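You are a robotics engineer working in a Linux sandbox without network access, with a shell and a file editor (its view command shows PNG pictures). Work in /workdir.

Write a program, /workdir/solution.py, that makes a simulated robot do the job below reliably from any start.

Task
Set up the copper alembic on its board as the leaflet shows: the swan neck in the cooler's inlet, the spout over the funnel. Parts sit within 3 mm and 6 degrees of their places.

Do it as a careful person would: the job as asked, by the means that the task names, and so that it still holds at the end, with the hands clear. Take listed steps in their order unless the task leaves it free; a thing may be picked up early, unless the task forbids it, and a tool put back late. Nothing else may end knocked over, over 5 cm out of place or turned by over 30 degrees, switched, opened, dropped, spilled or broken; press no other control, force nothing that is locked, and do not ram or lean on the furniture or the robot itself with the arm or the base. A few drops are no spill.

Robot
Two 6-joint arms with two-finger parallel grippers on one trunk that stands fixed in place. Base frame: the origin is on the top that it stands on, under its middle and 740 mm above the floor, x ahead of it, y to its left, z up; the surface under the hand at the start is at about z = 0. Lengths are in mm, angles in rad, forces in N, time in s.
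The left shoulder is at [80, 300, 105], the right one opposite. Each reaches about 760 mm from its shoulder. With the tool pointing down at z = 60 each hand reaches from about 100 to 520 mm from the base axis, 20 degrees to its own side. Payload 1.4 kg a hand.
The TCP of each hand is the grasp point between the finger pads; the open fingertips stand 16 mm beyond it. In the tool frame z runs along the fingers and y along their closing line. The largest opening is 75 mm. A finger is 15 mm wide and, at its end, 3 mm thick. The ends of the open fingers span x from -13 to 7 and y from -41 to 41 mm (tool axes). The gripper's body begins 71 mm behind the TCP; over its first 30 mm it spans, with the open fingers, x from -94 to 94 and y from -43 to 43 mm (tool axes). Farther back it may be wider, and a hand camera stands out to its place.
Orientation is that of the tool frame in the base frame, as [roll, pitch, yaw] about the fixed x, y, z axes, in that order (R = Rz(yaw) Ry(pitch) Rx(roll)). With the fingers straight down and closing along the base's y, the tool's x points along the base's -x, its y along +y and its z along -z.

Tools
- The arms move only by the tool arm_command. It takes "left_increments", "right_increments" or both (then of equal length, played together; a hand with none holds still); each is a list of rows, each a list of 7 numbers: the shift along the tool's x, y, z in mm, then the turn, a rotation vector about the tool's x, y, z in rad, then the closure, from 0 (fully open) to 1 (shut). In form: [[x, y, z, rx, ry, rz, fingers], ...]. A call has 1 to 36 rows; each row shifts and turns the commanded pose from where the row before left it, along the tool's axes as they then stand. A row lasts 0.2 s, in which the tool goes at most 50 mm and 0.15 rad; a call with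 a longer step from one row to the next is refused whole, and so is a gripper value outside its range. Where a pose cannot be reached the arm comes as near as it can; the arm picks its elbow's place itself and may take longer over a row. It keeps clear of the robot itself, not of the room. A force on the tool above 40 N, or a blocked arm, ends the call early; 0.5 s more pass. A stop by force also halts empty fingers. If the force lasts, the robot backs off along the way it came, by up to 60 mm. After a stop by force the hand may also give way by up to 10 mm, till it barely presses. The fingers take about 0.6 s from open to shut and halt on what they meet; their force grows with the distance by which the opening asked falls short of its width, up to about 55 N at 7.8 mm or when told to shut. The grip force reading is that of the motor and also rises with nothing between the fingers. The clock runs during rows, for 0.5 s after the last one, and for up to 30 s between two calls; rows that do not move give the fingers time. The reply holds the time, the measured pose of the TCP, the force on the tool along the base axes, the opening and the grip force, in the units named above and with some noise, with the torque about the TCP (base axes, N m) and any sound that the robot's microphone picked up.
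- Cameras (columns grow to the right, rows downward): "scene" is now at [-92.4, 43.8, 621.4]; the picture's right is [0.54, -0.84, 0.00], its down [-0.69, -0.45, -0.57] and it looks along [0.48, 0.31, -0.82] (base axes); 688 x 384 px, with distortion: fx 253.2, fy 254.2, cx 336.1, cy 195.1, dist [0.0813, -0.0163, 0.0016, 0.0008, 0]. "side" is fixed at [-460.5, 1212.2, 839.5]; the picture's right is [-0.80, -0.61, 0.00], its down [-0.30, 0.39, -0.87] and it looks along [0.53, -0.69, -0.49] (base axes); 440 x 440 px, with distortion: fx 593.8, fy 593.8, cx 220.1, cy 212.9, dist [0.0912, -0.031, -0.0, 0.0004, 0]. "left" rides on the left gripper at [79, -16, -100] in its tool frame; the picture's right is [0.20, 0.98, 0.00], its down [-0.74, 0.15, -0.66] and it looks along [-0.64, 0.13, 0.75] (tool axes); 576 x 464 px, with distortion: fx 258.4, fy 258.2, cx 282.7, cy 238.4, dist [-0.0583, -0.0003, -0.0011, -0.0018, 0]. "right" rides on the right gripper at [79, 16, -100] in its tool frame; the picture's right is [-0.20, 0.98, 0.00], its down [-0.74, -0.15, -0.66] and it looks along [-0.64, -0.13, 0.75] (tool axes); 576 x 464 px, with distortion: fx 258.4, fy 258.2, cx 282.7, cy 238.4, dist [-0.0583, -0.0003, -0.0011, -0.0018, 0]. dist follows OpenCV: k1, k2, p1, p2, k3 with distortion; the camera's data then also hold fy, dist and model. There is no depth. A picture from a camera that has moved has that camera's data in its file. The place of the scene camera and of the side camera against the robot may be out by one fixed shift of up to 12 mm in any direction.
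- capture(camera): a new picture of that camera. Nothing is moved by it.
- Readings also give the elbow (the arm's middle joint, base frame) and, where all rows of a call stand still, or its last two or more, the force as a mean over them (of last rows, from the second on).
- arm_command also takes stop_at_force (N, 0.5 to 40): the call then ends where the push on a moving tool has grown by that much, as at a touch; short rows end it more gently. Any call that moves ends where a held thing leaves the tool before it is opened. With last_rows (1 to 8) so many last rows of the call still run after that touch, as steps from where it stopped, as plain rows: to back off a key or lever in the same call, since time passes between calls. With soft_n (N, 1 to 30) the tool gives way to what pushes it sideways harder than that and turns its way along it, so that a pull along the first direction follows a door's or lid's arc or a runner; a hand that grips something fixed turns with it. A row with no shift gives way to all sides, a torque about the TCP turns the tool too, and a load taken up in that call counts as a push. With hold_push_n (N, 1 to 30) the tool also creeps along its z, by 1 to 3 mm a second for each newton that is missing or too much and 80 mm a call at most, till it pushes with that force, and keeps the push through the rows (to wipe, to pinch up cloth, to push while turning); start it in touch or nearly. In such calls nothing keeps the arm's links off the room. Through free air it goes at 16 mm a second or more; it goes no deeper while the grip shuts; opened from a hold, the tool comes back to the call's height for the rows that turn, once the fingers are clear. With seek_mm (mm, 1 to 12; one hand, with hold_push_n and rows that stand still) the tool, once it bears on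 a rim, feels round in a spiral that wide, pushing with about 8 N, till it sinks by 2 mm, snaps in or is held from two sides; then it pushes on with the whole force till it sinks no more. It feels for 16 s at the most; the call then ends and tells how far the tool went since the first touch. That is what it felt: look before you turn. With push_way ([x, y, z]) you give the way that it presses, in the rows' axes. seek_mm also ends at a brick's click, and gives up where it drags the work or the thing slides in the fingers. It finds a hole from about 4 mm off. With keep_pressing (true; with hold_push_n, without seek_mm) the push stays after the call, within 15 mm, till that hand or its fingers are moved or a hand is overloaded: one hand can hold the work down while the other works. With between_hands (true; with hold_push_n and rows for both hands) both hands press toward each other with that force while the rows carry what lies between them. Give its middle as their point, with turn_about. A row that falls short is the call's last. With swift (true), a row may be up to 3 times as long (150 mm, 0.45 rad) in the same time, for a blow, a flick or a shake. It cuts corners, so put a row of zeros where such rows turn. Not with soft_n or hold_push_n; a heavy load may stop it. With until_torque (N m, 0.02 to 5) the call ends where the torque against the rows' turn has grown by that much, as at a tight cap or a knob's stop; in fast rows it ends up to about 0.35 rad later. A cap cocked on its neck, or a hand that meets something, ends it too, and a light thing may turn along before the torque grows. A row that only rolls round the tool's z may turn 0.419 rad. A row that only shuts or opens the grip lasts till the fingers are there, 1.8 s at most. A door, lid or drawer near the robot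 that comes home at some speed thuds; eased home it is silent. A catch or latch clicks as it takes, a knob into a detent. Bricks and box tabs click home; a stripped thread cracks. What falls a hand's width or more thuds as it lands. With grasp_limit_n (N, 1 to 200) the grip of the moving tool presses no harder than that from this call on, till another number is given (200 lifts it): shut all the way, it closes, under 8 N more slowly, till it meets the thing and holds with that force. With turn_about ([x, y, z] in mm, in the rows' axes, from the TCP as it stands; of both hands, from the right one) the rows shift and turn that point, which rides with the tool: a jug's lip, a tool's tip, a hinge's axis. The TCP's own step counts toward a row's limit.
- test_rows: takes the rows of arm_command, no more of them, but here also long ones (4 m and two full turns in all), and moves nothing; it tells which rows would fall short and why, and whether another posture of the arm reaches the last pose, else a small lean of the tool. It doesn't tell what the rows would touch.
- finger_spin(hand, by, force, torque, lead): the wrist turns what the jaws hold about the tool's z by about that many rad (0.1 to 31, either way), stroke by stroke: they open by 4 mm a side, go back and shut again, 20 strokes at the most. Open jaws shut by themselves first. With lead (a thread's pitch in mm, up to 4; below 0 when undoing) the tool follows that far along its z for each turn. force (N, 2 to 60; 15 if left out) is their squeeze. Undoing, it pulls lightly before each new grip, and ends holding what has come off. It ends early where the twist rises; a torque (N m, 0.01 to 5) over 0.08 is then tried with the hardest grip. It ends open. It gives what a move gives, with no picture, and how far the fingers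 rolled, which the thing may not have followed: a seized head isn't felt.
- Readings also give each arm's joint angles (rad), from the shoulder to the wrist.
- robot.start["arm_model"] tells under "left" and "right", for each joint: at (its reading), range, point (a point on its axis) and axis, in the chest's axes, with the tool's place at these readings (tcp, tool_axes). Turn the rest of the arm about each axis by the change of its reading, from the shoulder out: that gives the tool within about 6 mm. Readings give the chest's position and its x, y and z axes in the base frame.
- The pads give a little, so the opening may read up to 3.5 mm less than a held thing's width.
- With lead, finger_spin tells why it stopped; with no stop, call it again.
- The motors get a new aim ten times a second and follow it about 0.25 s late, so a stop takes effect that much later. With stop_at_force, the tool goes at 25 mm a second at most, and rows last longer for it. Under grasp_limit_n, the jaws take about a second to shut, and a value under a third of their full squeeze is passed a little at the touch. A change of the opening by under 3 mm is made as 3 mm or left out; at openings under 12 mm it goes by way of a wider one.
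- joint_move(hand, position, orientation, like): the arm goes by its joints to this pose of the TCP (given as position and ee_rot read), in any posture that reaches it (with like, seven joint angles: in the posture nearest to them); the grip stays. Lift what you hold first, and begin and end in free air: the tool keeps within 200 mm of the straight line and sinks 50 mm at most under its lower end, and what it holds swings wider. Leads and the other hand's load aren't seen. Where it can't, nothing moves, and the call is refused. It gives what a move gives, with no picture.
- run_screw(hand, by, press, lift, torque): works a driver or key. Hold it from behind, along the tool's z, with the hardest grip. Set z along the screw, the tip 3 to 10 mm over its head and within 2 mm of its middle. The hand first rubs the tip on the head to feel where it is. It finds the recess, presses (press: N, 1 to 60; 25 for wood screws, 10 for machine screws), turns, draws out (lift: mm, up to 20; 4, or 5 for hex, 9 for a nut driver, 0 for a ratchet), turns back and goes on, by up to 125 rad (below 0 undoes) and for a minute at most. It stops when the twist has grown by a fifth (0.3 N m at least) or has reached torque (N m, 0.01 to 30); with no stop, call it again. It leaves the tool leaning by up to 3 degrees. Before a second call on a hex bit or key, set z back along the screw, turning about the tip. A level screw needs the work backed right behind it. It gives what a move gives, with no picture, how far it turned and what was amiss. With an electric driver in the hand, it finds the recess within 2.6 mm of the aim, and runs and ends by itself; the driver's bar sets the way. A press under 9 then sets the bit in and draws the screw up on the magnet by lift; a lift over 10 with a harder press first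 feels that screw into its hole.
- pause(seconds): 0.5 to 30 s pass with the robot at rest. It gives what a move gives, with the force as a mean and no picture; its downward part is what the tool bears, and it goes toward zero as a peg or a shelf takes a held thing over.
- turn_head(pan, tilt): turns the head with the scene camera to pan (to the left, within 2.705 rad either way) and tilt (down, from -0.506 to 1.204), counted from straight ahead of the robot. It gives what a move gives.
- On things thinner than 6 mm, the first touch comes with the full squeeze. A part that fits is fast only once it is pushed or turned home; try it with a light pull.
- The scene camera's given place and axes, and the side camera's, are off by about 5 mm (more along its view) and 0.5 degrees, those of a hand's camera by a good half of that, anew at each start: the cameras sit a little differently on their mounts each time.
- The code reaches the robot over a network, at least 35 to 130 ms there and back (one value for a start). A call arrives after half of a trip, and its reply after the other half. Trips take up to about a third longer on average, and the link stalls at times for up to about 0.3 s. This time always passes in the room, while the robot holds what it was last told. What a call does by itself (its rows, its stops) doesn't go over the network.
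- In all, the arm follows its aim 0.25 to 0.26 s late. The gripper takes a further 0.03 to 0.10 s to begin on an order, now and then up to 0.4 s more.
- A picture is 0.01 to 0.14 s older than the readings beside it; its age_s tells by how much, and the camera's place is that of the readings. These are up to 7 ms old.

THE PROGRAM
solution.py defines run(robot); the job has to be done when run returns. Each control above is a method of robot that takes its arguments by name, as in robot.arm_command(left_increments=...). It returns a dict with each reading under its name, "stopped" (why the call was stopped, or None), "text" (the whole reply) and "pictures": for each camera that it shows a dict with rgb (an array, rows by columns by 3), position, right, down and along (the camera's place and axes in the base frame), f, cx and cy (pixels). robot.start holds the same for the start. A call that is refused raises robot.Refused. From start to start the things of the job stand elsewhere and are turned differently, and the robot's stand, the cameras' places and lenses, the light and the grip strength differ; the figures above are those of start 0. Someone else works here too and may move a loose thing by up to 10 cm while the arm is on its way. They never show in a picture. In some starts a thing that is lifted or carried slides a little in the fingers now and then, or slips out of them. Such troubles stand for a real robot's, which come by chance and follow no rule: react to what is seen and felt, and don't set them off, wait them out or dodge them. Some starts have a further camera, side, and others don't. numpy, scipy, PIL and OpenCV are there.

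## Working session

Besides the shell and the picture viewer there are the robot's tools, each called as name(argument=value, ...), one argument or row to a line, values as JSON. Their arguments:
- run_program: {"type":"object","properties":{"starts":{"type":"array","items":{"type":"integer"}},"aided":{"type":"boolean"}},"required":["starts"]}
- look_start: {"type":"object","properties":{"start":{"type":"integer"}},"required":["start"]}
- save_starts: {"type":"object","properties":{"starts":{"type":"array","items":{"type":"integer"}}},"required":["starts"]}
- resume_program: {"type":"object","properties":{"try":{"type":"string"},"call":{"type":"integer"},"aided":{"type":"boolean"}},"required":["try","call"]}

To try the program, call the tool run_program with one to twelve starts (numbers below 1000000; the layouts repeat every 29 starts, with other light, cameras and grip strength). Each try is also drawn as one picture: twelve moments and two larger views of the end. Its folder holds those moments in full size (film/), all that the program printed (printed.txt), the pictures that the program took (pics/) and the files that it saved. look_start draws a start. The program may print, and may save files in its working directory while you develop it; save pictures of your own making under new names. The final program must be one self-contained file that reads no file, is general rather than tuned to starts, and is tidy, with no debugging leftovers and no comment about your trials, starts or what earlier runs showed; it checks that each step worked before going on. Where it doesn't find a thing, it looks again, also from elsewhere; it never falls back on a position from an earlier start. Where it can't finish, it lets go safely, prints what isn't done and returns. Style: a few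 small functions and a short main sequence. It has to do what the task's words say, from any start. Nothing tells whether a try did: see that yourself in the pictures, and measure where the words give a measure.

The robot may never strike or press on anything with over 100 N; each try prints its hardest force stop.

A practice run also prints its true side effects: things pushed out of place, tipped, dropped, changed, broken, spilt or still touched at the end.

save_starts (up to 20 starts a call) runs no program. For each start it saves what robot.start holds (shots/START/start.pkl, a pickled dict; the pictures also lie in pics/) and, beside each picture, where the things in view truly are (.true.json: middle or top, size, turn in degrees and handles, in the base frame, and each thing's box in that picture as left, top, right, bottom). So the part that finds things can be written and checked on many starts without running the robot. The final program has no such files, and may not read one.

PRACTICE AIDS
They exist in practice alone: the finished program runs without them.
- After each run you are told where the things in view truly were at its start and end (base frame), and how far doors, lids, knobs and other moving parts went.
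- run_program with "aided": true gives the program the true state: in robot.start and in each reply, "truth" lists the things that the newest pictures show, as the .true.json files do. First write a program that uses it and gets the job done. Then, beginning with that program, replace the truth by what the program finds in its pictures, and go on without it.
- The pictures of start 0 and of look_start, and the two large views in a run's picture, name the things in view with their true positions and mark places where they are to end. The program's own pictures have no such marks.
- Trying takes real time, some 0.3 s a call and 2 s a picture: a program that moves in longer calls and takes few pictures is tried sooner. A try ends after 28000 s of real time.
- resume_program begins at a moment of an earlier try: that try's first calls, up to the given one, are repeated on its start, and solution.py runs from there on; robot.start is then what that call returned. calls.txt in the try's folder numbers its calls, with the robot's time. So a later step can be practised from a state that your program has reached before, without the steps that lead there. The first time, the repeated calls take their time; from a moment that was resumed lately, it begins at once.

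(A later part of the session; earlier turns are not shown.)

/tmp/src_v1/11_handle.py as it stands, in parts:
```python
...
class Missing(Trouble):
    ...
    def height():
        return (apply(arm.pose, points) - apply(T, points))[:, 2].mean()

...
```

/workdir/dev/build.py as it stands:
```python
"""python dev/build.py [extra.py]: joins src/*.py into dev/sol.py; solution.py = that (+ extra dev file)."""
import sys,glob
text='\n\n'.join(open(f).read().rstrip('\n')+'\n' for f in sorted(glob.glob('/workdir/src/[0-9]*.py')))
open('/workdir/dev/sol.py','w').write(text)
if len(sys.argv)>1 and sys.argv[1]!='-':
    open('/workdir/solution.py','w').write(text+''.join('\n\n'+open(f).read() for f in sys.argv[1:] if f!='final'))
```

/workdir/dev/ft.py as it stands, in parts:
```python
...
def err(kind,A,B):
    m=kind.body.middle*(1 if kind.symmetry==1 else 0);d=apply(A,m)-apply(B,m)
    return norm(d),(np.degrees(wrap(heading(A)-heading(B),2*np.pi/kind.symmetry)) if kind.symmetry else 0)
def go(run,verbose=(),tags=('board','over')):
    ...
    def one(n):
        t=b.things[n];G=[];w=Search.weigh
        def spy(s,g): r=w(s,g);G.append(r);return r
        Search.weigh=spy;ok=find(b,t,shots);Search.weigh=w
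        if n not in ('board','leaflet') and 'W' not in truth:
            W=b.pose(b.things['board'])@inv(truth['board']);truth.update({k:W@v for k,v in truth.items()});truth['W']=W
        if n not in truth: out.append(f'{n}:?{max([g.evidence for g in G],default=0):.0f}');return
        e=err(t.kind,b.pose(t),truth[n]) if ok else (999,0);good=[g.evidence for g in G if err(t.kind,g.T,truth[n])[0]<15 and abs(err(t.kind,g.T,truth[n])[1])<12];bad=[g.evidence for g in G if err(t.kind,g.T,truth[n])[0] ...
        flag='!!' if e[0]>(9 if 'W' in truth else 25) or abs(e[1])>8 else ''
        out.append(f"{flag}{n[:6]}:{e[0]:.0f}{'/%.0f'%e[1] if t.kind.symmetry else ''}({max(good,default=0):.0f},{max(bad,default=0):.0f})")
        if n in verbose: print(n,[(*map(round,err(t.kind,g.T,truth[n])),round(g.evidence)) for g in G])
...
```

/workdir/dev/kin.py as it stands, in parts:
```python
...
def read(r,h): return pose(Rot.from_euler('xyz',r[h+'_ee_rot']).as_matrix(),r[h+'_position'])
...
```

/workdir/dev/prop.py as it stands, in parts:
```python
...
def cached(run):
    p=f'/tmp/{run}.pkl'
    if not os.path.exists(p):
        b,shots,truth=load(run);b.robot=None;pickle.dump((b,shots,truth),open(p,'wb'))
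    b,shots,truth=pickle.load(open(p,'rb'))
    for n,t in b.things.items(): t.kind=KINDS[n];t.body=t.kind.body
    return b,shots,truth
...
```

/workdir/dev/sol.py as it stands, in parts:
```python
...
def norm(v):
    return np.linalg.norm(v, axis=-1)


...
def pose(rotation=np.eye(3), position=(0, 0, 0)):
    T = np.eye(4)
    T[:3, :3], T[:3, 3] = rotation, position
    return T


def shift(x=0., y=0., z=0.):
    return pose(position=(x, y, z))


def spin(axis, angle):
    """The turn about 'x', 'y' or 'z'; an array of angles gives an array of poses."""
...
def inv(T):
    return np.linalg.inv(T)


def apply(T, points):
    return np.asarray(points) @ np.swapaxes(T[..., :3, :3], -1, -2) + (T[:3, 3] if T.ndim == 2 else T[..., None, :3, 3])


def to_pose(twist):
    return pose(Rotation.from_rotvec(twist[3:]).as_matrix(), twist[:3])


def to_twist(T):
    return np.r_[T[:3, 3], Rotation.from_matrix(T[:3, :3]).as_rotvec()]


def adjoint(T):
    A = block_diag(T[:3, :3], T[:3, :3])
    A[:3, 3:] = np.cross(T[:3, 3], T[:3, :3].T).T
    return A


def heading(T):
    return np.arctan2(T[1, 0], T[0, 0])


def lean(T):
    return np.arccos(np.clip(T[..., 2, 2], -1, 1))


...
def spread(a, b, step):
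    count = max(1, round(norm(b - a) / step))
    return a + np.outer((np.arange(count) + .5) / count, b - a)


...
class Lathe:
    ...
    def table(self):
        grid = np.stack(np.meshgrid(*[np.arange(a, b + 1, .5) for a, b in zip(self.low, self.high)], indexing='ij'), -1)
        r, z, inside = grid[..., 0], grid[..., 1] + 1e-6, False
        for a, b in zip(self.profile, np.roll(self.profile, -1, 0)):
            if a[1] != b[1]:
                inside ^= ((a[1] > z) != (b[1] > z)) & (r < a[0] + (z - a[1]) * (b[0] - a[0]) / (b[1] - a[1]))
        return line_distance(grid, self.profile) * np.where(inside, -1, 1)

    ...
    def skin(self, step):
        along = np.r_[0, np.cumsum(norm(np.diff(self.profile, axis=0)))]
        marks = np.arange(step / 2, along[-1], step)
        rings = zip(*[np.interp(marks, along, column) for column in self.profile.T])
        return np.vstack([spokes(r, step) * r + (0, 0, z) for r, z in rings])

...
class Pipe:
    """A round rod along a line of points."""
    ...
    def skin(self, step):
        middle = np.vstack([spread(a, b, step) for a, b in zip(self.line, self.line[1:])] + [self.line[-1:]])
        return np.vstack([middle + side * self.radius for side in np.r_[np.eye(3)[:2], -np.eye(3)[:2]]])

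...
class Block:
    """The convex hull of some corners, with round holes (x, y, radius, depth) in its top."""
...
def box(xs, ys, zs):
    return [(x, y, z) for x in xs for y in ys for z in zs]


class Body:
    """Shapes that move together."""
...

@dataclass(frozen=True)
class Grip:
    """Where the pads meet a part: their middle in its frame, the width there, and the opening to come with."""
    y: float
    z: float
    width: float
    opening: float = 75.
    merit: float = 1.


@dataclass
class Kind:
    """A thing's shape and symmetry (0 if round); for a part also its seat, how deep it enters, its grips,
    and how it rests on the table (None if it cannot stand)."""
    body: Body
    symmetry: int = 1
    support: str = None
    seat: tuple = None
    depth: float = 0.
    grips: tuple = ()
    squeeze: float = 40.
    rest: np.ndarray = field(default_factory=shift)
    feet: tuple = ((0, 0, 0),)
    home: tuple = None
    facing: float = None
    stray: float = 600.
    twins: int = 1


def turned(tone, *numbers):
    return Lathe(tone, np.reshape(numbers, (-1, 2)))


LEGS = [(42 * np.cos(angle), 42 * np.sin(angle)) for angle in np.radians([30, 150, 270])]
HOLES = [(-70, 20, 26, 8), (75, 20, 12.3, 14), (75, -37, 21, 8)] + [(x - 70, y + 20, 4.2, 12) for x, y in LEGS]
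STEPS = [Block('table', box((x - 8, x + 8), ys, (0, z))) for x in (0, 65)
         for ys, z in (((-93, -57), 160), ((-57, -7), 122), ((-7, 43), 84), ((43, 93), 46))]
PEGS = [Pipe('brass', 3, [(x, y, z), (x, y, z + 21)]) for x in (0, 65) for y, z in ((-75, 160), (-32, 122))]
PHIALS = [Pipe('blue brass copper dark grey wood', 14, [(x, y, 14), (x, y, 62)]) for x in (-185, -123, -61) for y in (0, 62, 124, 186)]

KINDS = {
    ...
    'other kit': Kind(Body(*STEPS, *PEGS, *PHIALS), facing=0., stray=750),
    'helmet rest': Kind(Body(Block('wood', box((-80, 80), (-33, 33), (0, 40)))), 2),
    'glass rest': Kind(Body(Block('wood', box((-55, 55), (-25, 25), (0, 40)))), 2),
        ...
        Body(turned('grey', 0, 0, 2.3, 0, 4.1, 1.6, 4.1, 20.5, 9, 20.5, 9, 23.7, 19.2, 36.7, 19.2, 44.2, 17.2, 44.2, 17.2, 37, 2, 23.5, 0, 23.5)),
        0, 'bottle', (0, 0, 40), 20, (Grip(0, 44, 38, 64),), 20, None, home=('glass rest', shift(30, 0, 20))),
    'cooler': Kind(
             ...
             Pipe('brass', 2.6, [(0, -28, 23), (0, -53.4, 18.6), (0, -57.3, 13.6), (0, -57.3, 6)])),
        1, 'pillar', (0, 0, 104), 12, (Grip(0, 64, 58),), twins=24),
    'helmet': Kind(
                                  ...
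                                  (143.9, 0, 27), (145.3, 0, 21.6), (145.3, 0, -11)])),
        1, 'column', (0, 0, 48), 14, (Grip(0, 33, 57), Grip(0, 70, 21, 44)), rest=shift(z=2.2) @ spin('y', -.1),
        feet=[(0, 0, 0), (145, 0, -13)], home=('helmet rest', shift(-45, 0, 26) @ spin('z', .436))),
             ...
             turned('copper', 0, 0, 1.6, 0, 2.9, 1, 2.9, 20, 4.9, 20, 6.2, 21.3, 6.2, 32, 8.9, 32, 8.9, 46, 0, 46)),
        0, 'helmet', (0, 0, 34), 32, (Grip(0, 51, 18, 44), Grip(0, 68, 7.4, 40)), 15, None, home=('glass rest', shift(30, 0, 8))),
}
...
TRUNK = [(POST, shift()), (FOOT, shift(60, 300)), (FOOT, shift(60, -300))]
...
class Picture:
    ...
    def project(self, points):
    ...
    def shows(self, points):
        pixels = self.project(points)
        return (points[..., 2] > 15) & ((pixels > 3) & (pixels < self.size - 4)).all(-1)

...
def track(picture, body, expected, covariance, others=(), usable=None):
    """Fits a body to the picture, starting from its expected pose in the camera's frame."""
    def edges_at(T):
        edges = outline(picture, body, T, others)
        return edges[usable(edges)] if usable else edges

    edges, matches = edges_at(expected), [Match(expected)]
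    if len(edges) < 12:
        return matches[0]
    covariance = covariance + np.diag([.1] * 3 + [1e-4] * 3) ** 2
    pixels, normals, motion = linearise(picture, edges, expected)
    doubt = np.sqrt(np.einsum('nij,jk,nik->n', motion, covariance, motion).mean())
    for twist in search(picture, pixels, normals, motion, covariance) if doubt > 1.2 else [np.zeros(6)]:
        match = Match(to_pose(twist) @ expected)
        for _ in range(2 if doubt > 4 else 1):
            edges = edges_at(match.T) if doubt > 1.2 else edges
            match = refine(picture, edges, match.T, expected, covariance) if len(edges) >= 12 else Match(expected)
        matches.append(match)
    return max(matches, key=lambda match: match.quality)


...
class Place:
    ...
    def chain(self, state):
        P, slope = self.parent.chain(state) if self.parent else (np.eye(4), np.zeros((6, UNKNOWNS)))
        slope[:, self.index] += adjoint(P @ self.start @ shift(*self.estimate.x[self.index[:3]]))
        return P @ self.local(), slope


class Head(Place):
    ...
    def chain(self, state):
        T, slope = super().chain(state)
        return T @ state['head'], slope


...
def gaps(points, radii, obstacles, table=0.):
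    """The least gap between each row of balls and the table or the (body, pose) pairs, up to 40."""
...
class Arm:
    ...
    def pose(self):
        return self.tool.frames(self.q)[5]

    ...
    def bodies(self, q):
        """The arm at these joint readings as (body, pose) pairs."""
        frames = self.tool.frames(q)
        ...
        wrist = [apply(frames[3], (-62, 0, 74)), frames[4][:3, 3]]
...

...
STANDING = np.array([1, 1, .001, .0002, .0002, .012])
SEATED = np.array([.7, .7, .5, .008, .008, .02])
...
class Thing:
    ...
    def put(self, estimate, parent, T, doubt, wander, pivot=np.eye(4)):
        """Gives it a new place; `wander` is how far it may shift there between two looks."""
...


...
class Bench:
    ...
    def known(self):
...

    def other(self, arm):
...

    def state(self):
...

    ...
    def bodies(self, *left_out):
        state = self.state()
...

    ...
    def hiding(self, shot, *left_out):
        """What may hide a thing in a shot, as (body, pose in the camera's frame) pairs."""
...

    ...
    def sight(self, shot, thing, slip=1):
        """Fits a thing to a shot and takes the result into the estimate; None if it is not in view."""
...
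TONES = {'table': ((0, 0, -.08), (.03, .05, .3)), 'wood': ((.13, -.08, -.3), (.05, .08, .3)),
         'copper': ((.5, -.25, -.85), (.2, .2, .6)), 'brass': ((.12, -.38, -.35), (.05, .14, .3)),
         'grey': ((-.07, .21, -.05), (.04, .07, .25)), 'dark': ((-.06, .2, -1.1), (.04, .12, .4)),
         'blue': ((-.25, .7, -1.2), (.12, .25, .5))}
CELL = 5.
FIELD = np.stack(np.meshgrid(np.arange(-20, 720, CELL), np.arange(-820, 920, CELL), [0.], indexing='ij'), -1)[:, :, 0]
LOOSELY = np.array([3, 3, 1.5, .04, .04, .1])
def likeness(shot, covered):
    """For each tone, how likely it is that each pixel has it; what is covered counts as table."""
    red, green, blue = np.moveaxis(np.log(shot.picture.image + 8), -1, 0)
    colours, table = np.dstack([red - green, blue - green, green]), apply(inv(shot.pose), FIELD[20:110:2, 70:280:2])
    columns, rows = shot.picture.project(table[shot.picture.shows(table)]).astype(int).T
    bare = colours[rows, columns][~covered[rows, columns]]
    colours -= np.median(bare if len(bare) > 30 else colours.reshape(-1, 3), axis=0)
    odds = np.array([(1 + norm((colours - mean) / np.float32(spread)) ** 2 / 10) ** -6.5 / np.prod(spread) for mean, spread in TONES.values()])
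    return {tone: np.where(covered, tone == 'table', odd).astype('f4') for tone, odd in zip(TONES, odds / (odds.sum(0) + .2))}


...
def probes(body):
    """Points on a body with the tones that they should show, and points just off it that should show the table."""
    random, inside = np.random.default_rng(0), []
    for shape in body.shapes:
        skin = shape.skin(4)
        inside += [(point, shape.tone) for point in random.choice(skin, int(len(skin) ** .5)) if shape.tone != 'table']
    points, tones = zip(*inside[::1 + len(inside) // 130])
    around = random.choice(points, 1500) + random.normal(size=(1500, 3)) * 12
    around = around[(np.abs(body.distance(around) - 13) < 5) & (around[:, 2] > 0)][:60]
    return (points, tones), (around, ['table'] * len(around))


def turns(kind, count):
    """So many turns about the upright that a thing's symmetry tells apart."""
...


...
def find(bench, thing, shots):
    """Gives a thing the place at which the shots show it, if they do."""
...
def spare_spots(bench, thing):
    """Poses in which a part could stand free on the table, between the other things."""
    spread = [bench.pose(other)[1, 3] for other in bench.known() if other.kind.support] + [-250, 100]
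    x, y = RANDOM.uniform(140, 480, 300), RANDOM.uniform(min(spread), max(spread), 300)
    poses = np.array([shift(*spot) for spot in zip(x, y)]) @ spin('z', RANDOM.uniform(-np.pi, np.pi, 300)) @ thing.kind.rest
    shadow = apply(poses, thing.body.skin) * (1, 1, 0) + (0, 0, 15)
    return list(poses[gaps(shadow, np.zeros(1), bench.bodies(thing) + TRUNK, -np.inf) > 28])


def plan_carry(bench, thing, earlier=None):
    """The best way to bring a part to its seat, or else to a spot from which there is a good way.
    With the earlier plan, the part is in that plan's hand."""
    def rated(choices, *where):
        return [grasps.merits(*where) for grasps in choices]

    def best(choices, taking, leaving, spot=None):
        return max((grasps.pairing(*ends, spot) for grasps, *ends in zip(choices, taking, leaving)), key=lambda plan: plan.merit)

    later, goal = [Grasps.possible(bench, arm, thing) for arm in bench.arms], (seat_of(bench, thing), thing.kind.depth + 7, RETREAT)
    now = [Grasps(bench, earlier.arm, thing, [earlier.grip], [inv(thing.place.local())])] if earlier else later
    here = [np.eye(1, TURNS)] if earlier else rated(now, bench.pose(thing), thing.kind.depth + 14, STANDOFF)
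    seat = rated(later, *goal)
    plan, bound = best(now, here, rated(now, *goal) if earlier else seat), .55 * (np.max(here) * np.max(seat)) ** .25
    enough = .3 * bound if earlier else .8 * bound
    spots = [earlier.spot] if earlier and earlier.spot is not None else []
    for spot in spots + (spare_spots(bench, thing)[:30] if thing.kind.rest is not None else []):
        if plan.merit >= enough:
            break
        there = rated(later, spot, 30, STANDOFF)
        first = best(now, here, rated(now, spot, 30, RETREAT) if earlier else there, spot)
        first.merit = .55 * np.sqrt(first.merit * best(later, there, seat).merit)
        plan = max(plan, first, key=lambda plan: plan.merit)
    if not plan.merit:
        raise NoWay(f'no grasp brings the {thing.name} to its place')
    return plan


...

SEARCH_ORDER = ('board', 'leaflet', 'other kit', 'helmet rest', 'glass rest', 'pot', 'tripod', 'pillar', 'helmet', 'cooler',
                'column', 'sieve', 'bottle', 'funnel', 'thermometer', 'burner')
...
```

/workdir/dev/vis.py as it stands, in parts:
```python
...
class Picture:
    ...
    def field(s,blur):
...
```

```bash
cd /workdir; export OMP_NUM_THREADS=1 OPENBLAS_NUM_THREADS=1; python - <<'E'
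s=open('src/09_find.py').read()
a=s.index("@dataclass\nclass Guess")
s=s[:a]+'''@dataclass
class Guess:
    """A pose on the table, its doubt, what it rests on, and by how many edge points the shots speak for it.
    Its fits are (shot's number, pose in that camera's frame) pairs, best first."""
    T: np.ndarray
    doubt: np.ndarray
    parent: Thing = None
    evidence: float = 0.
    fits: tuple = ()


class Search:
    """The search for one thing in some shots."""

    def __init__(self, bench, thing, shots):
        self.bench, self.thing, self.kind, self.shots = bench, thing, thing.kind, shots
        self.rest = bench.things[self.kind.home[0]] if self.kind.home else None
        self.hiding = [bench.hiding(shot, thing) for shot in shots]
        self.covered = [shot.picture.covered(bench.hiding(shot, thing, self.rest)) for shot in shots]
        self.maps, self.layer = list(map(likeness, shots, self.covered)), cache(self.layer)
        self.pixels = cache(lambda height: [shot.picture.project(apply(inv(shot.pose), FIELD + (0, 0, height)).astype('f4')) for shot in shots])

    def layer(self, tones, height):
        """How much the shots show these tones over each cell of the table, at this height."""
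        total, count = 0, 0
        for pixels, maps, covered in zip(self.pixels(height), self.maps, self.covered):
            images = sum(map(maps.get, tones.split())), 1 - np.float32(.8) * covered * (tones != 'table')
            value, weight = [cv2.remap(image, pixels.astype('f4'), None, cv2.INTER_LINEAR) for image in images]
            total, count = total + value * weight, count + weight
        return total / np.maximum(count, 1)

    def by_colour(self, stances):
        """Poses in these stances anywhere round the board at which the shots show the thing's colours, best first."""
        def share(stance, points, tones):
            cells = np.round(apply(stance, points) / (CELL, CELL, 8)).astype(int)
            return sum(np.roll(self.layer(tone, 8 * z), (-x, -y), (0, 1)) for (x, y, z), tone in zip(cells, tones)) / len(cells)

        best, which, board = np.zeros(FIELD.shape[:2], 'f4'), np.zeros(FIELD.shape[:2], int), self.bench.things['board']
        for i, stance in enumerate(stances):
            score = np.prod([share(stance, *probe) for probe in probes(self.thing.body)], axis=0)
            best, which = np.maximum(best, score), np.where(score > best, i, which)
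        if board.place:
            best *= np.abs(FIELD[..., 1] - self.bench.pose(board)[1, 3]) < self.kind.stray
        peaks = np.argwhere((best == cv2.dilate(best, np.ones((7, 7)))) & (best > .005))
        return [shift(*FIELD[x, y]) @ stances[which[x, y]] for x, y in sorted(peaks, key=lambda peak: -best[tuple(peak)])]

    def has_room(self, T):
        carried = [other for other in self.bench.known() if other.place.parent is self.thing]
        points = apply(T, probes(self.thing.body)[0][0])[:, None]
        return (gaps(points, np.zeros(1), self.bench.bodies(self.thing, self.rest, *carried) + TRUNK, -np.inf) < -2).mean() < .1

    def guesses(self):
        kind, reach = self.kind, 3 + self.thing.body.radius / 8
        found = [Guess(self.bench.pose(self.thing), 3 * self.thing.wander, self.thing.place.parent)] if self.thing.place else []
        if self.rest and self.rest.place:
            homes = self.bench.pose(self.rest) @ spin('z', np.array([0, np.pi])) @ kind.home[1]
            found += [Guess(T, LOOSELY, self.rest) for T in homes if self.has_room(T)]
        count = int(np.clip(kind.body.radius, 36, 72)) // max(kind.symmetry, 1)
        steps = turns(kind, count) if kind.facing is None else spin('z', kind.facing + np.linspace(-.16, .16, 5))
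        for stance in kind.stances:
            doubt = np.r_[reach, reach, (4, .05, .05) if lean(stance) else STANDING[2:5], .12]
            found += [Guess(T, doubt) for T in islice(filter(self.has_room, self.by_colour(steps @ stance)), 6 // len(kind.stances))]
        return found

    def fit(self, i, guess):
        """The evidence of one shot for a guess, and the pose that it shows."""
        shot, (points, tones) = self.shots[i], probes(self.thing.body)[0]
        camera, slope = shot.camera.chain(shot.moment.state)
        slope, swing = adjoint(inv(camera)) @ slope, adjoint(inv(camera) @ guess.T) * guess.doubt
        covariance = 2 * slope @ self.bench.estimate.covariance @ slope.T + swing @ swing.T
        match = track(shot.picture, self.thing.body, inv(camera) @ guess.T, covariance, self.hiding[i])
        columns, rows = np.clip(shot.picture.project(apply(match.T, points)).round().astype(int), 0, shot.picture.size - 1).T
        alike = [sum(self.maps[i][name][row, column] for name in tone.split())
                 for row, column, tone in zip(rows, columns, tones) if not self.covered[i][row, column]]
        return match.count * (match.quality * min(1, 2.5 * (sum(alike) + 1) / (len(alike) + 2)) - .3), i, match.T

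    def weigh(self, guess):
        """The guess with the evidence of the shots that show most of it, moved to where the best of them shows it."""
        def size(i):
            points = apply(inv(self.shots[i].pose) @ guess.T, self.thing.body.skin[::7])
            columns, rows = self.shots[i].picture.project(points[self.shots[i].picture.shows(points)]).astype(int).T
            return (~self.covered[i][rows, columns]).sum() / norm(points.mean(0))

        chosen = sorted(range(len(self.shots)), key=size, reverse=True)[:4]
        fits = sorted((self.fit(i, guess) for i in chosen), key=lambda fit: -fit[0])
        moved = to_twist(inv(guess.T) @ self.shots[fits[0][1]].pose @ fits[0][2]) * (guess.doubt > .01)
        return Guess(guess.T @ to_pose(moved), guess.doubt, guess.parent, sum(fit[0] for fit in fits), [fit[1:] for fit in fits if fit[0] > 0])

    def true_turn(self, guess):
        """Among the turns that look alike from afar, the one that the shape's details bear out."""
        body = self.thing.body
        details = Body(*[shape for shape in body.shapes if not isinstance(shape, Lathe)])

        def evidence(turn):
            total = 0
            for i, seen in guess.fits:
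                T = seen @ spin('z', heading(inv(self.shots[i].pose @ seen) @ guess.T)) @ turn
                swing = adjoint(T) * (1, 1, .5, 0, 0, .06)
                match = track(self.shots[i].picture, details, T, swing @ swing.T, self.hiding[i] + [(body, T)])
                total += match.count * (match.quality - .3)
            return total

        return max(turns(self.kind, self.kind.twins), key=evidence)

    def best(self):
        return max(map(self.weigh, self.guesses()), key=lambda guess: guess.evidence, default=Guess(None, None))

    def accept(self, guess):
        bench, thing = self.bench, self.thing
        T = guess.T @ self.true_turn(guess) if self.kind.twins > 1 else guess.T
        thing.put(bench.estimate, guess.parent, inv(bench.pose(guess.parent)) @ T if guess.parent else T,
                  np.minimum(guess.doubt, (4, 4, 4, .05, .05, .07)), STANDING if guess.doubt[2] < .1 else SEATED)
        for shot in (self.shots[i] for i, _ in guess.fits):
            shot.moment.sightings = [sighting for sighting in shot.moment.sightings if sighting[1] is not thing]
            shot.moment.state.update({other: other.place for other in (thing, guess.parent) if other})
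            bench.sight(shot, thing)
'''
s=s.replace("    return (points, tones), (around, ['table'] * len(around))","    return (points, tones), (points[::2], [ANY] * len(points[::2])), (around, ['table'] * len(around))")
s=s.replace('"""Points on a body with the tones that they should show, and points just off it that should show the table."""','"""(points, tones) pairs: a body should show its own tones, or at least not the table, which should show round it."""')
open('src/09_find.py','w').write(s)
s=open('src/03_parts.py').read()
s=s.replace("    rest: np.ndarray = field(default_factory=shift)\n","    stances: tuple = (shift(),)\n").replace("20, None, home","20, (), home").replace("15, None, home","15, (), home")
s=s.replace("rest=shift(z=2.2) @ spin('y', -.1),","\n        stances=(shift(z=2.2) @ spin('y', -.1), shift(z=22) @ spin('y', .06)),").replace(", \n",",\n")
s=s.replace("Pipe('blue brass copper dark grey wood'","Pipe(ANY").replace("LEGS = [","ANY = 'blue brass copper dark grey wood'\nLEGS = [")
s=s.replace("Block('wood', box((-80","Block('wood copper', box((-80").replace("twins=24","twins=36").replace("twins=8","twins=12")
open('src/03_parts.py','w').write(s)
s=open('src/10_plan.py').read()
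s=s.replace("thing.kind.rest\n","thing.kind.stances[0]\n").replace("if thing.kind.rest is not None else","if thing.kind.stances else")
open('src/10_plan.py','w').write(s)
s=open('src/05_picture.py').read()
s=s.replace("len(edges) < 12","len(edges) < 6").replace("len(edges) >= 12","len(edges) >= 6")
open('src/05_picture.py','w').write(s)
s=open('src/12_task.py').read()
s=s.replace("'helmet rest', 'glass rest', 'pot', 'tripod',","'pot', 'helmet rest', 'glass rest', 'tripod',")
open('src/12_task.py','w').write(s)
s=open('dev/ft.py').read()
s=s.replace("Search.weigh=spy;ok=find(b,t,shots);Search.weigh=w","Search.weigh=spy;S=Search(b,t,shots);g=S.best();ok=g.evidence>10;ok and S.accept(g);Search.weigh=w")
s=s.replace("abs(err(t.kind,g.T,truth[n])[1])<12]","(abs(err(t.kind,g.T,truth[n])[1])<12 or t.kind.twins>1)]").replace("if err(t.kind,g.T,truth[n])[0]>40]","if err(t.kind,g.T,truth[n])[0]>40]").replace("m=kind.body.middle*(1 if kind.symmetry==1 else 0)","m=kind.body.middle*(kind.symmetry==1 and kind.twins==1)")
open('dev/ft.py','w').write(s)
E
python dev/build.py; python -m cProfile -o /tmp/prof dev/ft.py 017_start{37,52,43,31} > /tmp/o1 & python dev/ft.py 017_start{40,44,54,57} >/tmp/o2; wait; cat /tmp/o1 /tmp/o2; python -c "
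import pstats;pstats.Stats('/tmp/prof').sort_stats('cumtime').print_stats('sol.py',22)" | grep sol.py | sed 's/\/workdir\/dev\///' | cut -c1-110
```

```text
Still running in the background as job /tmp/bash_jobs.1000/3c6872088c4e (pid 3938).bash:  3943 Killed                     python dev/ft.py 017_start{40,44,54,57} > /tmp/o2
```

```bash
cd /workdir; export OMP_NUM_THREADS=1 OPENBLAS_NUM_THREADS=1; kill -- -$(cat /tmp/bash_jobs.1000/3c6872088c4e/pid); cat /tmp/o1 /tmp/o2; python - <<'E'
s=open('src/09_find.py').read()
a=s.index("        self.maps, self.layer =");b=s.index("        if board.place:")
s=s[:a]+'''        self.maps = list(map(likeness, shots, self.covered))

    def layers(self, height, tones):
        """How much the shots show each of these tones over each cell of the table, at this height."""
        totals, count = np.zeros((len(tones), *FIELD.shape[:2]), 'f4'), 0
        for shot, maps, covered in zip(self.shots, self.maps, self.covered):
            pixels = shot.picture.project(apply(inv(shot.pose), FIELD[::4, ::4] + (-7.5 + 15, -7.5 + 15, height)))
            pixels = cv2.resize(pixels.astype('f4'), FIELD.shape[1::-1])
            images = [np.float32(1 - .7 * covered)] + [sum(map(maps.get, tone.split())) for tone in tones]
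            weight, *values = [cv2.remap(image, pixels, None, cv2.INTER_LINEAR) for image in images]
            totals, count = totals + np.array(values) * weight, count + weight
        return dict(zip(tones, totals / np.maximum(count, .8)))

    def by_colour(self, stances):
        """Poses in these stances anywhere round the board at which the shots show the thing's colours, best first."""
        def share(stance, points, tones):
            cells = np.round(apply(stance, points) / (CELL, CELL, 8)).astype(int)
            return sum(np.roll(layers(z)[tone], (-x, -y), (0, 1)) for (x, y, z), tone in zip(cells, tones)) / len(cells)

        layers = cache(lambda z: self.layers(8 * z, {tone for _, tones in probes(self.thing.body) for tone in tones}))
        best, which, board = np.zeros(FIELD.shape[:2], 'f4'), np.zeros(FIELD.shape[:2], int), self.bench.things['board']
        for i, stance in enumerate(stances):
            score = np.prod([share(stance, *probe) for probe in probes(self.thing.body)], axis=0)
            best, which = np.maximum(best, score), np.where(score > best, i, which)
'''+s[b:]
s=s.replace("(-7.5 + 15, -7.5 + 15, height)","(1.5 * CELL, 1.5 * CELL, height)").replace("np.arange(-820, 920, CELL)","np.arange(-820, 920, CELL)")
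s=s.replace("colours -= np.median","colours = colours - np.median")
s=s.replace("""    odds = np.array([(1 + norm((colours - mean) / np.float32(spread)) ** 2 / 10) ** -6.5 / np.prod(spread) for mean, spread in TONES.values()])
""","""    odds = np.array([(1 + np.square(colours - mean) @ (.1 / spread ** 2)) ** -6.5 / spread.prod() for mean, spread in np.float32(list(TONES.values()))])
""")
open('src/09_find.py','w').write(s)
E
python dev/build.py; timeout 500 python -m cProfile -o /tmp/prof dev/ft.py 017_start{37,52,43} > /tmp/o1 & timeout 500 python dev/ft.py 017_start{40,44,54,57,31} >/tmp/o2; wait; cat /tmp/o1 /tmp/o2; python -c "
import pstats;pstats.Stats('/tmp/prof').sort_stats('cumtime').print_stats('sol.py',22)" | grep sol.py | sed 's/\/workdir\/dev\///' | cut -c1-110
```

```text
017_start37 board:7/0(158,-13) leafle:8/0(126,0) + + + 0 0 0 other :5/-1(179,-5) pot:2(167,9) helmet:2/-0(65,4) glass :2/-1(45,-6) tripod:1/-1(242,-0) pillar:3(96,55) helmet:2/-0(99,10) cooler:2/2(175,-19) column:1(212,-66) sieve:1(93,3) bottle:1(77,-0) funnel:2(36,-58) thermo:3(48,-9) burner:1(59,-8) 62s
017_start52 board:4/-1(190,1) leafle:3/-1(165,61) + + + + 0 0 0 0 other :4/0(62,-195) pot:6(120,24) helmet:1/0(99,4) glass :2/1(59,-23) tripod:2/1(265,-44) pillar:2(113,29) helmet:2/0(134,27) cooler:2/2(128,-18) column:3(129,-71) sieve:4(82,-54) bottle:1(97,-23) funnel:2(89,-45) thermo:2(50,14) burner:1(70,-3) 73s
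017_start43 board:5/-0(214,14) leafle:7/-1(162,0) + + + + 0 0 0 0 other :3/-0(59,-46) pot:3(174,61) !!helmet:67/-90(0,32) glass :2/1(71,3) tripod:1/0(322,27) !!pillar:42(0,43) !!helmet:12/1(145,44) cooler:6/8(206,1) column:2(157,-54) sieve:6(97,-40) bottle:7(81,7) funnel:3(107,-42) thermo:4(65,-0) burner:1(35,-4) 80s
017_start40 board:7/-0(212,-11) leafle:9/-0(155,95) + + + + + - 0 0 other :1/-0(119,16) pot:2(194,7) !!helmet:66/-90(-1,27) glass :1/0(63,-7) tripod:1/1(344,-3) pillar:1(153,48) helmet:6/-1(84,57) !!cooler:1/-22(165,-5) column:2(147,-67) sieve:3(98,-56) bottle:1(115,-0) funnel:1(89,-26) thermo:1(52,-3) burner:3(31,-1) 54s
017_start44 board:3/-0(64,5) leafle:2/0(163,67) + + + + + 0 + 0 other :2/-1(91,-36) pot:2(178,-8) helmet:3/0(31,-19) glass :2/1(81,-12) tripod:1/1(330,-8) pillar:2(136,-2) helmet:6/1(147,14) !!cooler:4/12(85,-18) column:2(178,-53) sieve:1(89,-58) bottle:8(24,-9) funnel:3(117,-43) thermo:2(55,-22) burner:4(14,-10) 55s
017_start54 board:11/0(157,0) leafle:13/1(121,69) + + + + 0 + + + other :7/-1(122,-122) pot:3(163,42) helmet:1/0(86,4) glass :2/-0(69,-23) !!tripod:2/10(185,-20) pillar:3(104,39) helmet:2/-0(115,28) cooler:2/-1(155,-26) column:1(247,-91) sieve:2(103,-31) bottle:1(82,-6) funnel:2(60,-57) thermo:2(58,-21) burner:0(69,-11) 56s
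017_start57 board:11/-0(234,-13) leafle:10/-0(171,0) + + + + + 0 0 other :7/1(74,-276) pot:4(129,46) !!helmet:999/0(0,1) glass :4/1(40,27) tripod:1/1(298,0) !!pillar:54(0,55) helmet:1/0(134,35) cooler:1/0(119,-26) column:3(138,-72) sieve:3(74,-25) bottle:1(68,3) funnel:1(75,-42) thermo:3(45,11) burner:1(72,-2) 59s
017_start31 board:9/0(206,4) leafle:10/0(167,75) + + + 0 0 0 + other :2/0(86,-180) pot:7(0,27) !!helmet:64/90(0,19) glass :3/0(58,24) tripod:6/0(288,-20) !!pillar:36(0,38) helmet:3/0(124,69) cooler:3/-1(110,-15) column:5(146,-54) sieve:6(72,-43) bottle:4(109,14) funnel:4(75,-54) thermo:3(64,14) burner:6(60,4) 57s
   List reduced from 2437 to 156 due to restriction <'sol.py'>
       48    0.001    0.000  151.761    3.162 sol.py:1280(best)
     1862    0.135    0.000  147.992    0.079 sol.py:653(track)
      269    0.007    0.000  123.149    0.458 sol.py:1252(weigh)
     1309    0.007    0.000  120.580    0.092 sol.py:1260(<genexpr>)
     1040    1.436    0.001  120.574    0.116 sol.py:1240(fit)
     9371    0.021    0.000   84.296    0.009 sol.py:655(edges_at)
     9371    0.407    0.000   84.275    0.009 sol.py:580(outline)
    18742    4.015    0.000   46.472    0.002 sol.py:567(unhidden)
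     7650    2.678    0.000   41.366    0.005 sol.py:638(refine)
       48    0.003    0.000   38.520    0.802 sol.py:1283(accept)
     9371    0.141    0.000   36.079    0.004 sol.py:286(edges)
       48    0.005    0.000   28.609    0.596 sol.py:1227(guesses)
       45    0.173    0.004   27.942    0.621 sol.py:1206(by_colour)
     3564    0.078    0.000   27.384    0.008 sol.py:1208(share)
      206    0.269    0.001   26.977    0.131 sol.py:1080(sight)
    34515    4.699    0.000   26.422    0.001 sol.py:278(distance)
   173280    0.475    0.000   25.377    0.000 sol.py:1210(<genexpr>)
   154823    1.308    0.000   22.303    0.000 sol.py:119(straight_edge)
     1515    4.466    0.003   21.429    0.014 sol.py:600(search)
      585    0.011    0.000   21.350    0.036 sol.py:1212(<lambda>)
      585    3.905    0.007   21.339    0.036 sol.py:1195(layers)
       48    0.011    0.000   20.769    0.433 sol.py:1188(__init__)
```

```bash
cd /workdir; export OMP_NUM_THREADS=1 OPENBLAS_NUM_THREADS=1; python - <<'E'
s=open('src/09_find.py').read()
a=s.index("            pixels = shot.picture.project(apply(inv(shot.pose), FIELD[::4");b=s.index("    def by_colour")
s=s[:a]+'''            cells = apply(inv(shot.pose), FIELD[::4, ::4] + (1.5 * CELL, 1.5 * CELL, height))
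            pixels, weight = [cv2.resize(grid.astype('f4'), FIELD.shape[1::-1]) for grid in (shot.picture.project(cells), norm(cells) ** -2)]
            images = [np.float32(1 - .7 * covered)] + [sum(map(maps.get, tone.split())) for tone in tones]
            shown, *values = [cv2.remap(image, pixels, None, cv2.INTER_LINEAR) for image in images]
            totals, count = totals + np.array(values) * weight * shown, count + weight * shown
        return dict(zip(tones, totals / (count + 1e-7)))

'''+s[b:]
open('src/09_find.py','w').write(s)
s=open('src/03_parts.py').read()
s=s.replace("Block('wood copper', box((-80","Block('wood', box((-80")
open('src/03_parts.py','w').write(s)
E
python dev/build.py; cat > /tmp/t.py <<'E'
import sys; sys.path.insert(0,'/workdir/dev')
from prop import *
import sol
for run in sys.argv[1:]:
    b,shots,truth=cached(run);P={n:b.pose(t) for n,t in b.things.items() if t.place};places={n:t.place for n,t in b.things.items()};row=[]
    for t in b.things.values(): t.place=None
    for n in SEARCH_ORDER:
        t=b.things[n];k=t.kind
        if n in P and n not in('board','leaflet','pillar','funnel','thermometer','sieve','pot','column') and P[n][2,3]<10:
            S=Search(b,t,shots);c=[g.T for g in S.guesses() if not g.parent]
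            hit=[(i,norm(T[:2,3]-P[n][:2,3]),abs(err(k,T,P[n])[1])) for i,T in enumerate(c) if norm(T[:2,3]-P[n][:2,3])<25]
            row.append('%s:%d,%2.0f%s'%(n[:3],*hit[0][:2],'/%2.0f'%hit[0][2] if n in('helmet','helmet rest','glass rest') else '') if hit else '%s:XXXX'%n[:3])
            if n in('cooler','tripod'):
                g=S.weigh(Guess(P[n],ROUGH:=np.array([5,5,.001,2e-4,2e-4,.12])));E=[]
                sol.max=lambda it,key=None,_m=max,**kw:(E.extend(map(key,it)),it[0])[1] if key and key.__name__=='evidence' else _m(it,key=key,**kw) if key else None
                import builtins
                def mx(*a,**kw):
                    if getattr(kw.get('key'),'__name__','')=='evidence': E.extend(map(kw['key'],a[0]));return a[0][0]
                    return builtins.max(*a,**kw)
                sol.max=mx;S.true_turn(g);print('   ',n,[i for i,_ in g.fits],'%.0f'%err(k,g.T,P[n])[1],*['%.0f'%e for e in np.roll(E,3)])
        t.place=places[n]
    print(run,*row)
E
python /tmp/t.py 017_start{37,52,43,31} > /tmp/o1 & python /tmp/t.py 017_start{40,44,54,57} >/tmp/o2; wait; cat /tmp/o1 /tmp/o2
```

```text
    tripod [6, 5, 3, 2] -0 10 36 61 52 49 28 3 -4 -0 -7 -15 -8
    cooler [8, 7, 3, 4] 0 -5 3 6 8 6 2 -3 -2 -0 -1 -2 -4 -3 -3 -3 -4 -2 -1 -1 0 0 0 0 -2 -2 -3 -6 -7 -7 -9 -8 -5 -6 -5 -5 -4
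017_start37 oth:0, 5 hel:0, 5/32 gla:0, 5/ 6 tri:0, 2 coo:1, 2 bot:0, 4 bur:0, 7
    tripod [4, 3, 6, 7] -0 18 28 33 43 40 24 17 1 -2 -7 2 11
    cooler [10, 9, 0, 2] -1 -4 -5 2 8 5 -1 -1 -1 -2 -0 -1 -4 -3 -3 -2 -3 -3 -5 -6 -7 -8 -8 -8 -7 -5 -6 -4 -7 -9 -6 -5 -5 -1 -1 -3 -4
017_start52 oth:0, 5 hel:0, 2/ 1 gla:0, 3/ 1 tri:0, 2 hel:0, 3/ 1 coo:1, 5 bot:0, 7 bur:0,23
    tripod [6, 7, 1, 8] -0 17 38 49 59 59 35 32 3 -2 -9 -15 0
    cooler [10, 3, 9, 2] 0 -2 -3 6 10 12 4 -2 -3 -3 -2 -3 -1 -2 -3 -3 -4 -4 -7 -6 -8 -7 -9 -10 -8 -5 -4 -3 -5 -6 -2 -5 -3 -2 -2 -2 -4
017_start43 oth:0, 5 hel:0,24/74 gla:0, 3/ 2 tri:0, 5 coo:0, 3 bot:0, 2 bur:0,11
    tripod [7, 4, 5, 1] -0 4 30 58 66 49 30 17 14 1 -1 1 -7
    cooler [8, 0, 2, 4] -1 -1 -1 7 11 4 -2 -3 -2 1 1 -0 -1 -1 -2 -2 -2 -3 -3 -2 -2 0 0 0 0 0 -2 -2 0 -2 -2 -3 -5 -5 -7 -6 -3
017_start31 oth:0, 5 hel:0,14/ 9 gla:0, 3/ 2 tri:0, 1 coo:0, 8 bot:0, 3 bur:0, 6
    tripod [4, 7, 8, 2] 0 12 33 68 69 57 35 17 -5 -13 -18 -12 -4
    cooler [10, 4, 3, 7] 6 0 0 0 0 0 -1 -2 -2 -4 -9 -10 -10 -9 -6 -3 -1 -0 -0 -1 -3 -3 -4 -1 -4 -3 -4 -5 -6 -8 -5 -6 -5 -2 0 -1 -2
017_start40 oth:0, 5 hel:0,16/10 gla:0, 5/ 0 tri:0, 4 hel:0, 8/ 3 coo:0, 6 bot:0, 4 bur:0,11
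    tripod [3, 6, 7, 2] -0 9 34 45 53 60 36 11 -7 -13 -17 -19 -12
    cooler [9, 4, 10, 2] 4 -3 0 2 5 3 3 -0 0 -1 -2 -2 -3 -2 -2 -3 -4 -5 -5 -3 -4 -6 -4 -2 -4 -3 -4 -3 -3 -1 -3 -3 -5 -3 -3 -4 -4
017_start44 oth:0, 5 hel:0,17/12 gla:0, 3/ 3 tri:0, 3 hel:0, 3/ 2 coo:1, 5 bot:4, 8 bur:0, 7
    tripod [0, 2, 7, 1] 1 0 7 8 16 17 6 -4 -4 -3 0 -0 1
    cooler [9, 6, 4, 2] -9 -1 -0 -1 0 1 0 0 0 0 -3 -4 -2 -4 -4 -4 -5 -2 -3 -3 -3 -3 -3 -4 -3 -2 -2 -1 -3 -4 -5 -3 -1 -2 -1 -1 -3
017_start54 oth:0, 5 hel:0,24/19 gla:0, 4/ 4 tri:1, 4 coo:1, 6 bot:0, 1 bur:0, 7
    tripod [4, 6, 5, 8] 0 8 43 50 59 55 32 19 0 -7 -12 -5 3
    cooler [1, 2, 0, 4] -0 -1 3 10 10 8 0 -2 -4 -4 -5 -4 -5 -5 -3 -2 -3 -0 0 0 0 0 0 -0 0 -1 -1 -1 -1 -1 -1 -4 -4 -4 -3 0 -0
017_start57 oth:0,20 hel:0,17/16 gla:0, 6/ 2 tri:0, 3 hel:0, 3/ 2 coo:0,10 bot:0, 2 bur:0, 6
```

```bash
cd /workdir; export OMP_NUM_THREADS=1 OPENBLAS_NUM_THREADS=1; python - <<'E'
s=open('src/09_find.py').read()
s=s.replace("return dict(zip(tones, totals / (count + 1e-7)))","return dict(zip(tones, (totals + 3e-8) / (count + 1e-7)))")
s=s.replace("""            score = np.prod([share(stance, *probe) for probe in probes(self.thing.body)], axis=0)
""","""            own, filled, around = [share(stance, *probe) for probe in probes(self.thing.body)]
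            score = (own + .1 * filled) * filled ** 2 * around
""")
open('src/09_find.py','w').write(s)
E
python dev/build.py; sed -i "s/if n in('cooler','tripod'):/if 0:/" /tmp/t.py; python /tmp/t.py 017_start{37,52,43,31} > /tmp/o1 & python /tmp/t.py 017_start{40,44,54,57} >/tmp/o2; wait; cat /tmp/o1 /tmp/o2;  python dev/fd.py 017_start57:other_kit 017_start44:bottle 017_start43:helmet_rest
```

```text
017_start37 oth:0,11 hel:0, 6/ 2 gla:0, 5/ 6 tri:0, 2 coo:0, 2 bot:0, 4 bur:0, 7
017_start52 oth:0, 5 hel:0, 2/ 1 gla:0, 3/ 1 tri:0, 2 hel:0, 3/ 1 coo:1, 6 bot:0, 7 bur:0,23
017_start43 oth:0, 5 hel:0, 7/ 1 gla:0, 3/ 2 tri:0, 5 coo:0, 3 bot:0, 2 bur:0,11
017_start31 oth:0, 5 hel:0, 1/29 gla:0, 3/ 2 tri:0, 1 coo:0, 8 bot:0, 3 bur:0, 6
017_start40 oth:0, 5 hel:0, 4/ 5 gla:0, 5/ 5 tri:0, 4 hel:0, 8/ 3 coo:0, 6 bot:0, 9 bur:0,11
017_start44 oth:0, 0 hel:0, 3/ 2 gla:0, 3/ 2 tri:0, 3 hel:0, 3/ 2 coo:1, 5 bot:XXXX bur:0,10
017_start54 oth:0, 5 hel:0, 6/ 4 gla:0, 4/ 4 tri:2,11 coo:1, 6 bot:0, 1 bur:0,10
017_start57 oth:0,20 hel:0, 5/ 1 gla:0, 6/ 2 tri:0, 3 hel:0, 3/ 2 coo:0, 7 bot:0, 2 bur:0, 6Traceback (most recent call last):
  File "/workdir/dev/fd.py", line 23, in <module>
    if e: row.append((-abs(e),wcrop(sh.picture,t.body,inv(sh.pose)@T,S.hiding[i],260,'%d %s e%.0f'%(i,n[:6],e))))
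                                                      ~~~~~~~~~~~~^~
ValueError: matmul: Input operand 1 does not have enough dimensions (has 0, gufunc core with signature (n?,k),(k,m?)->(n?,m?) requires 1)
```

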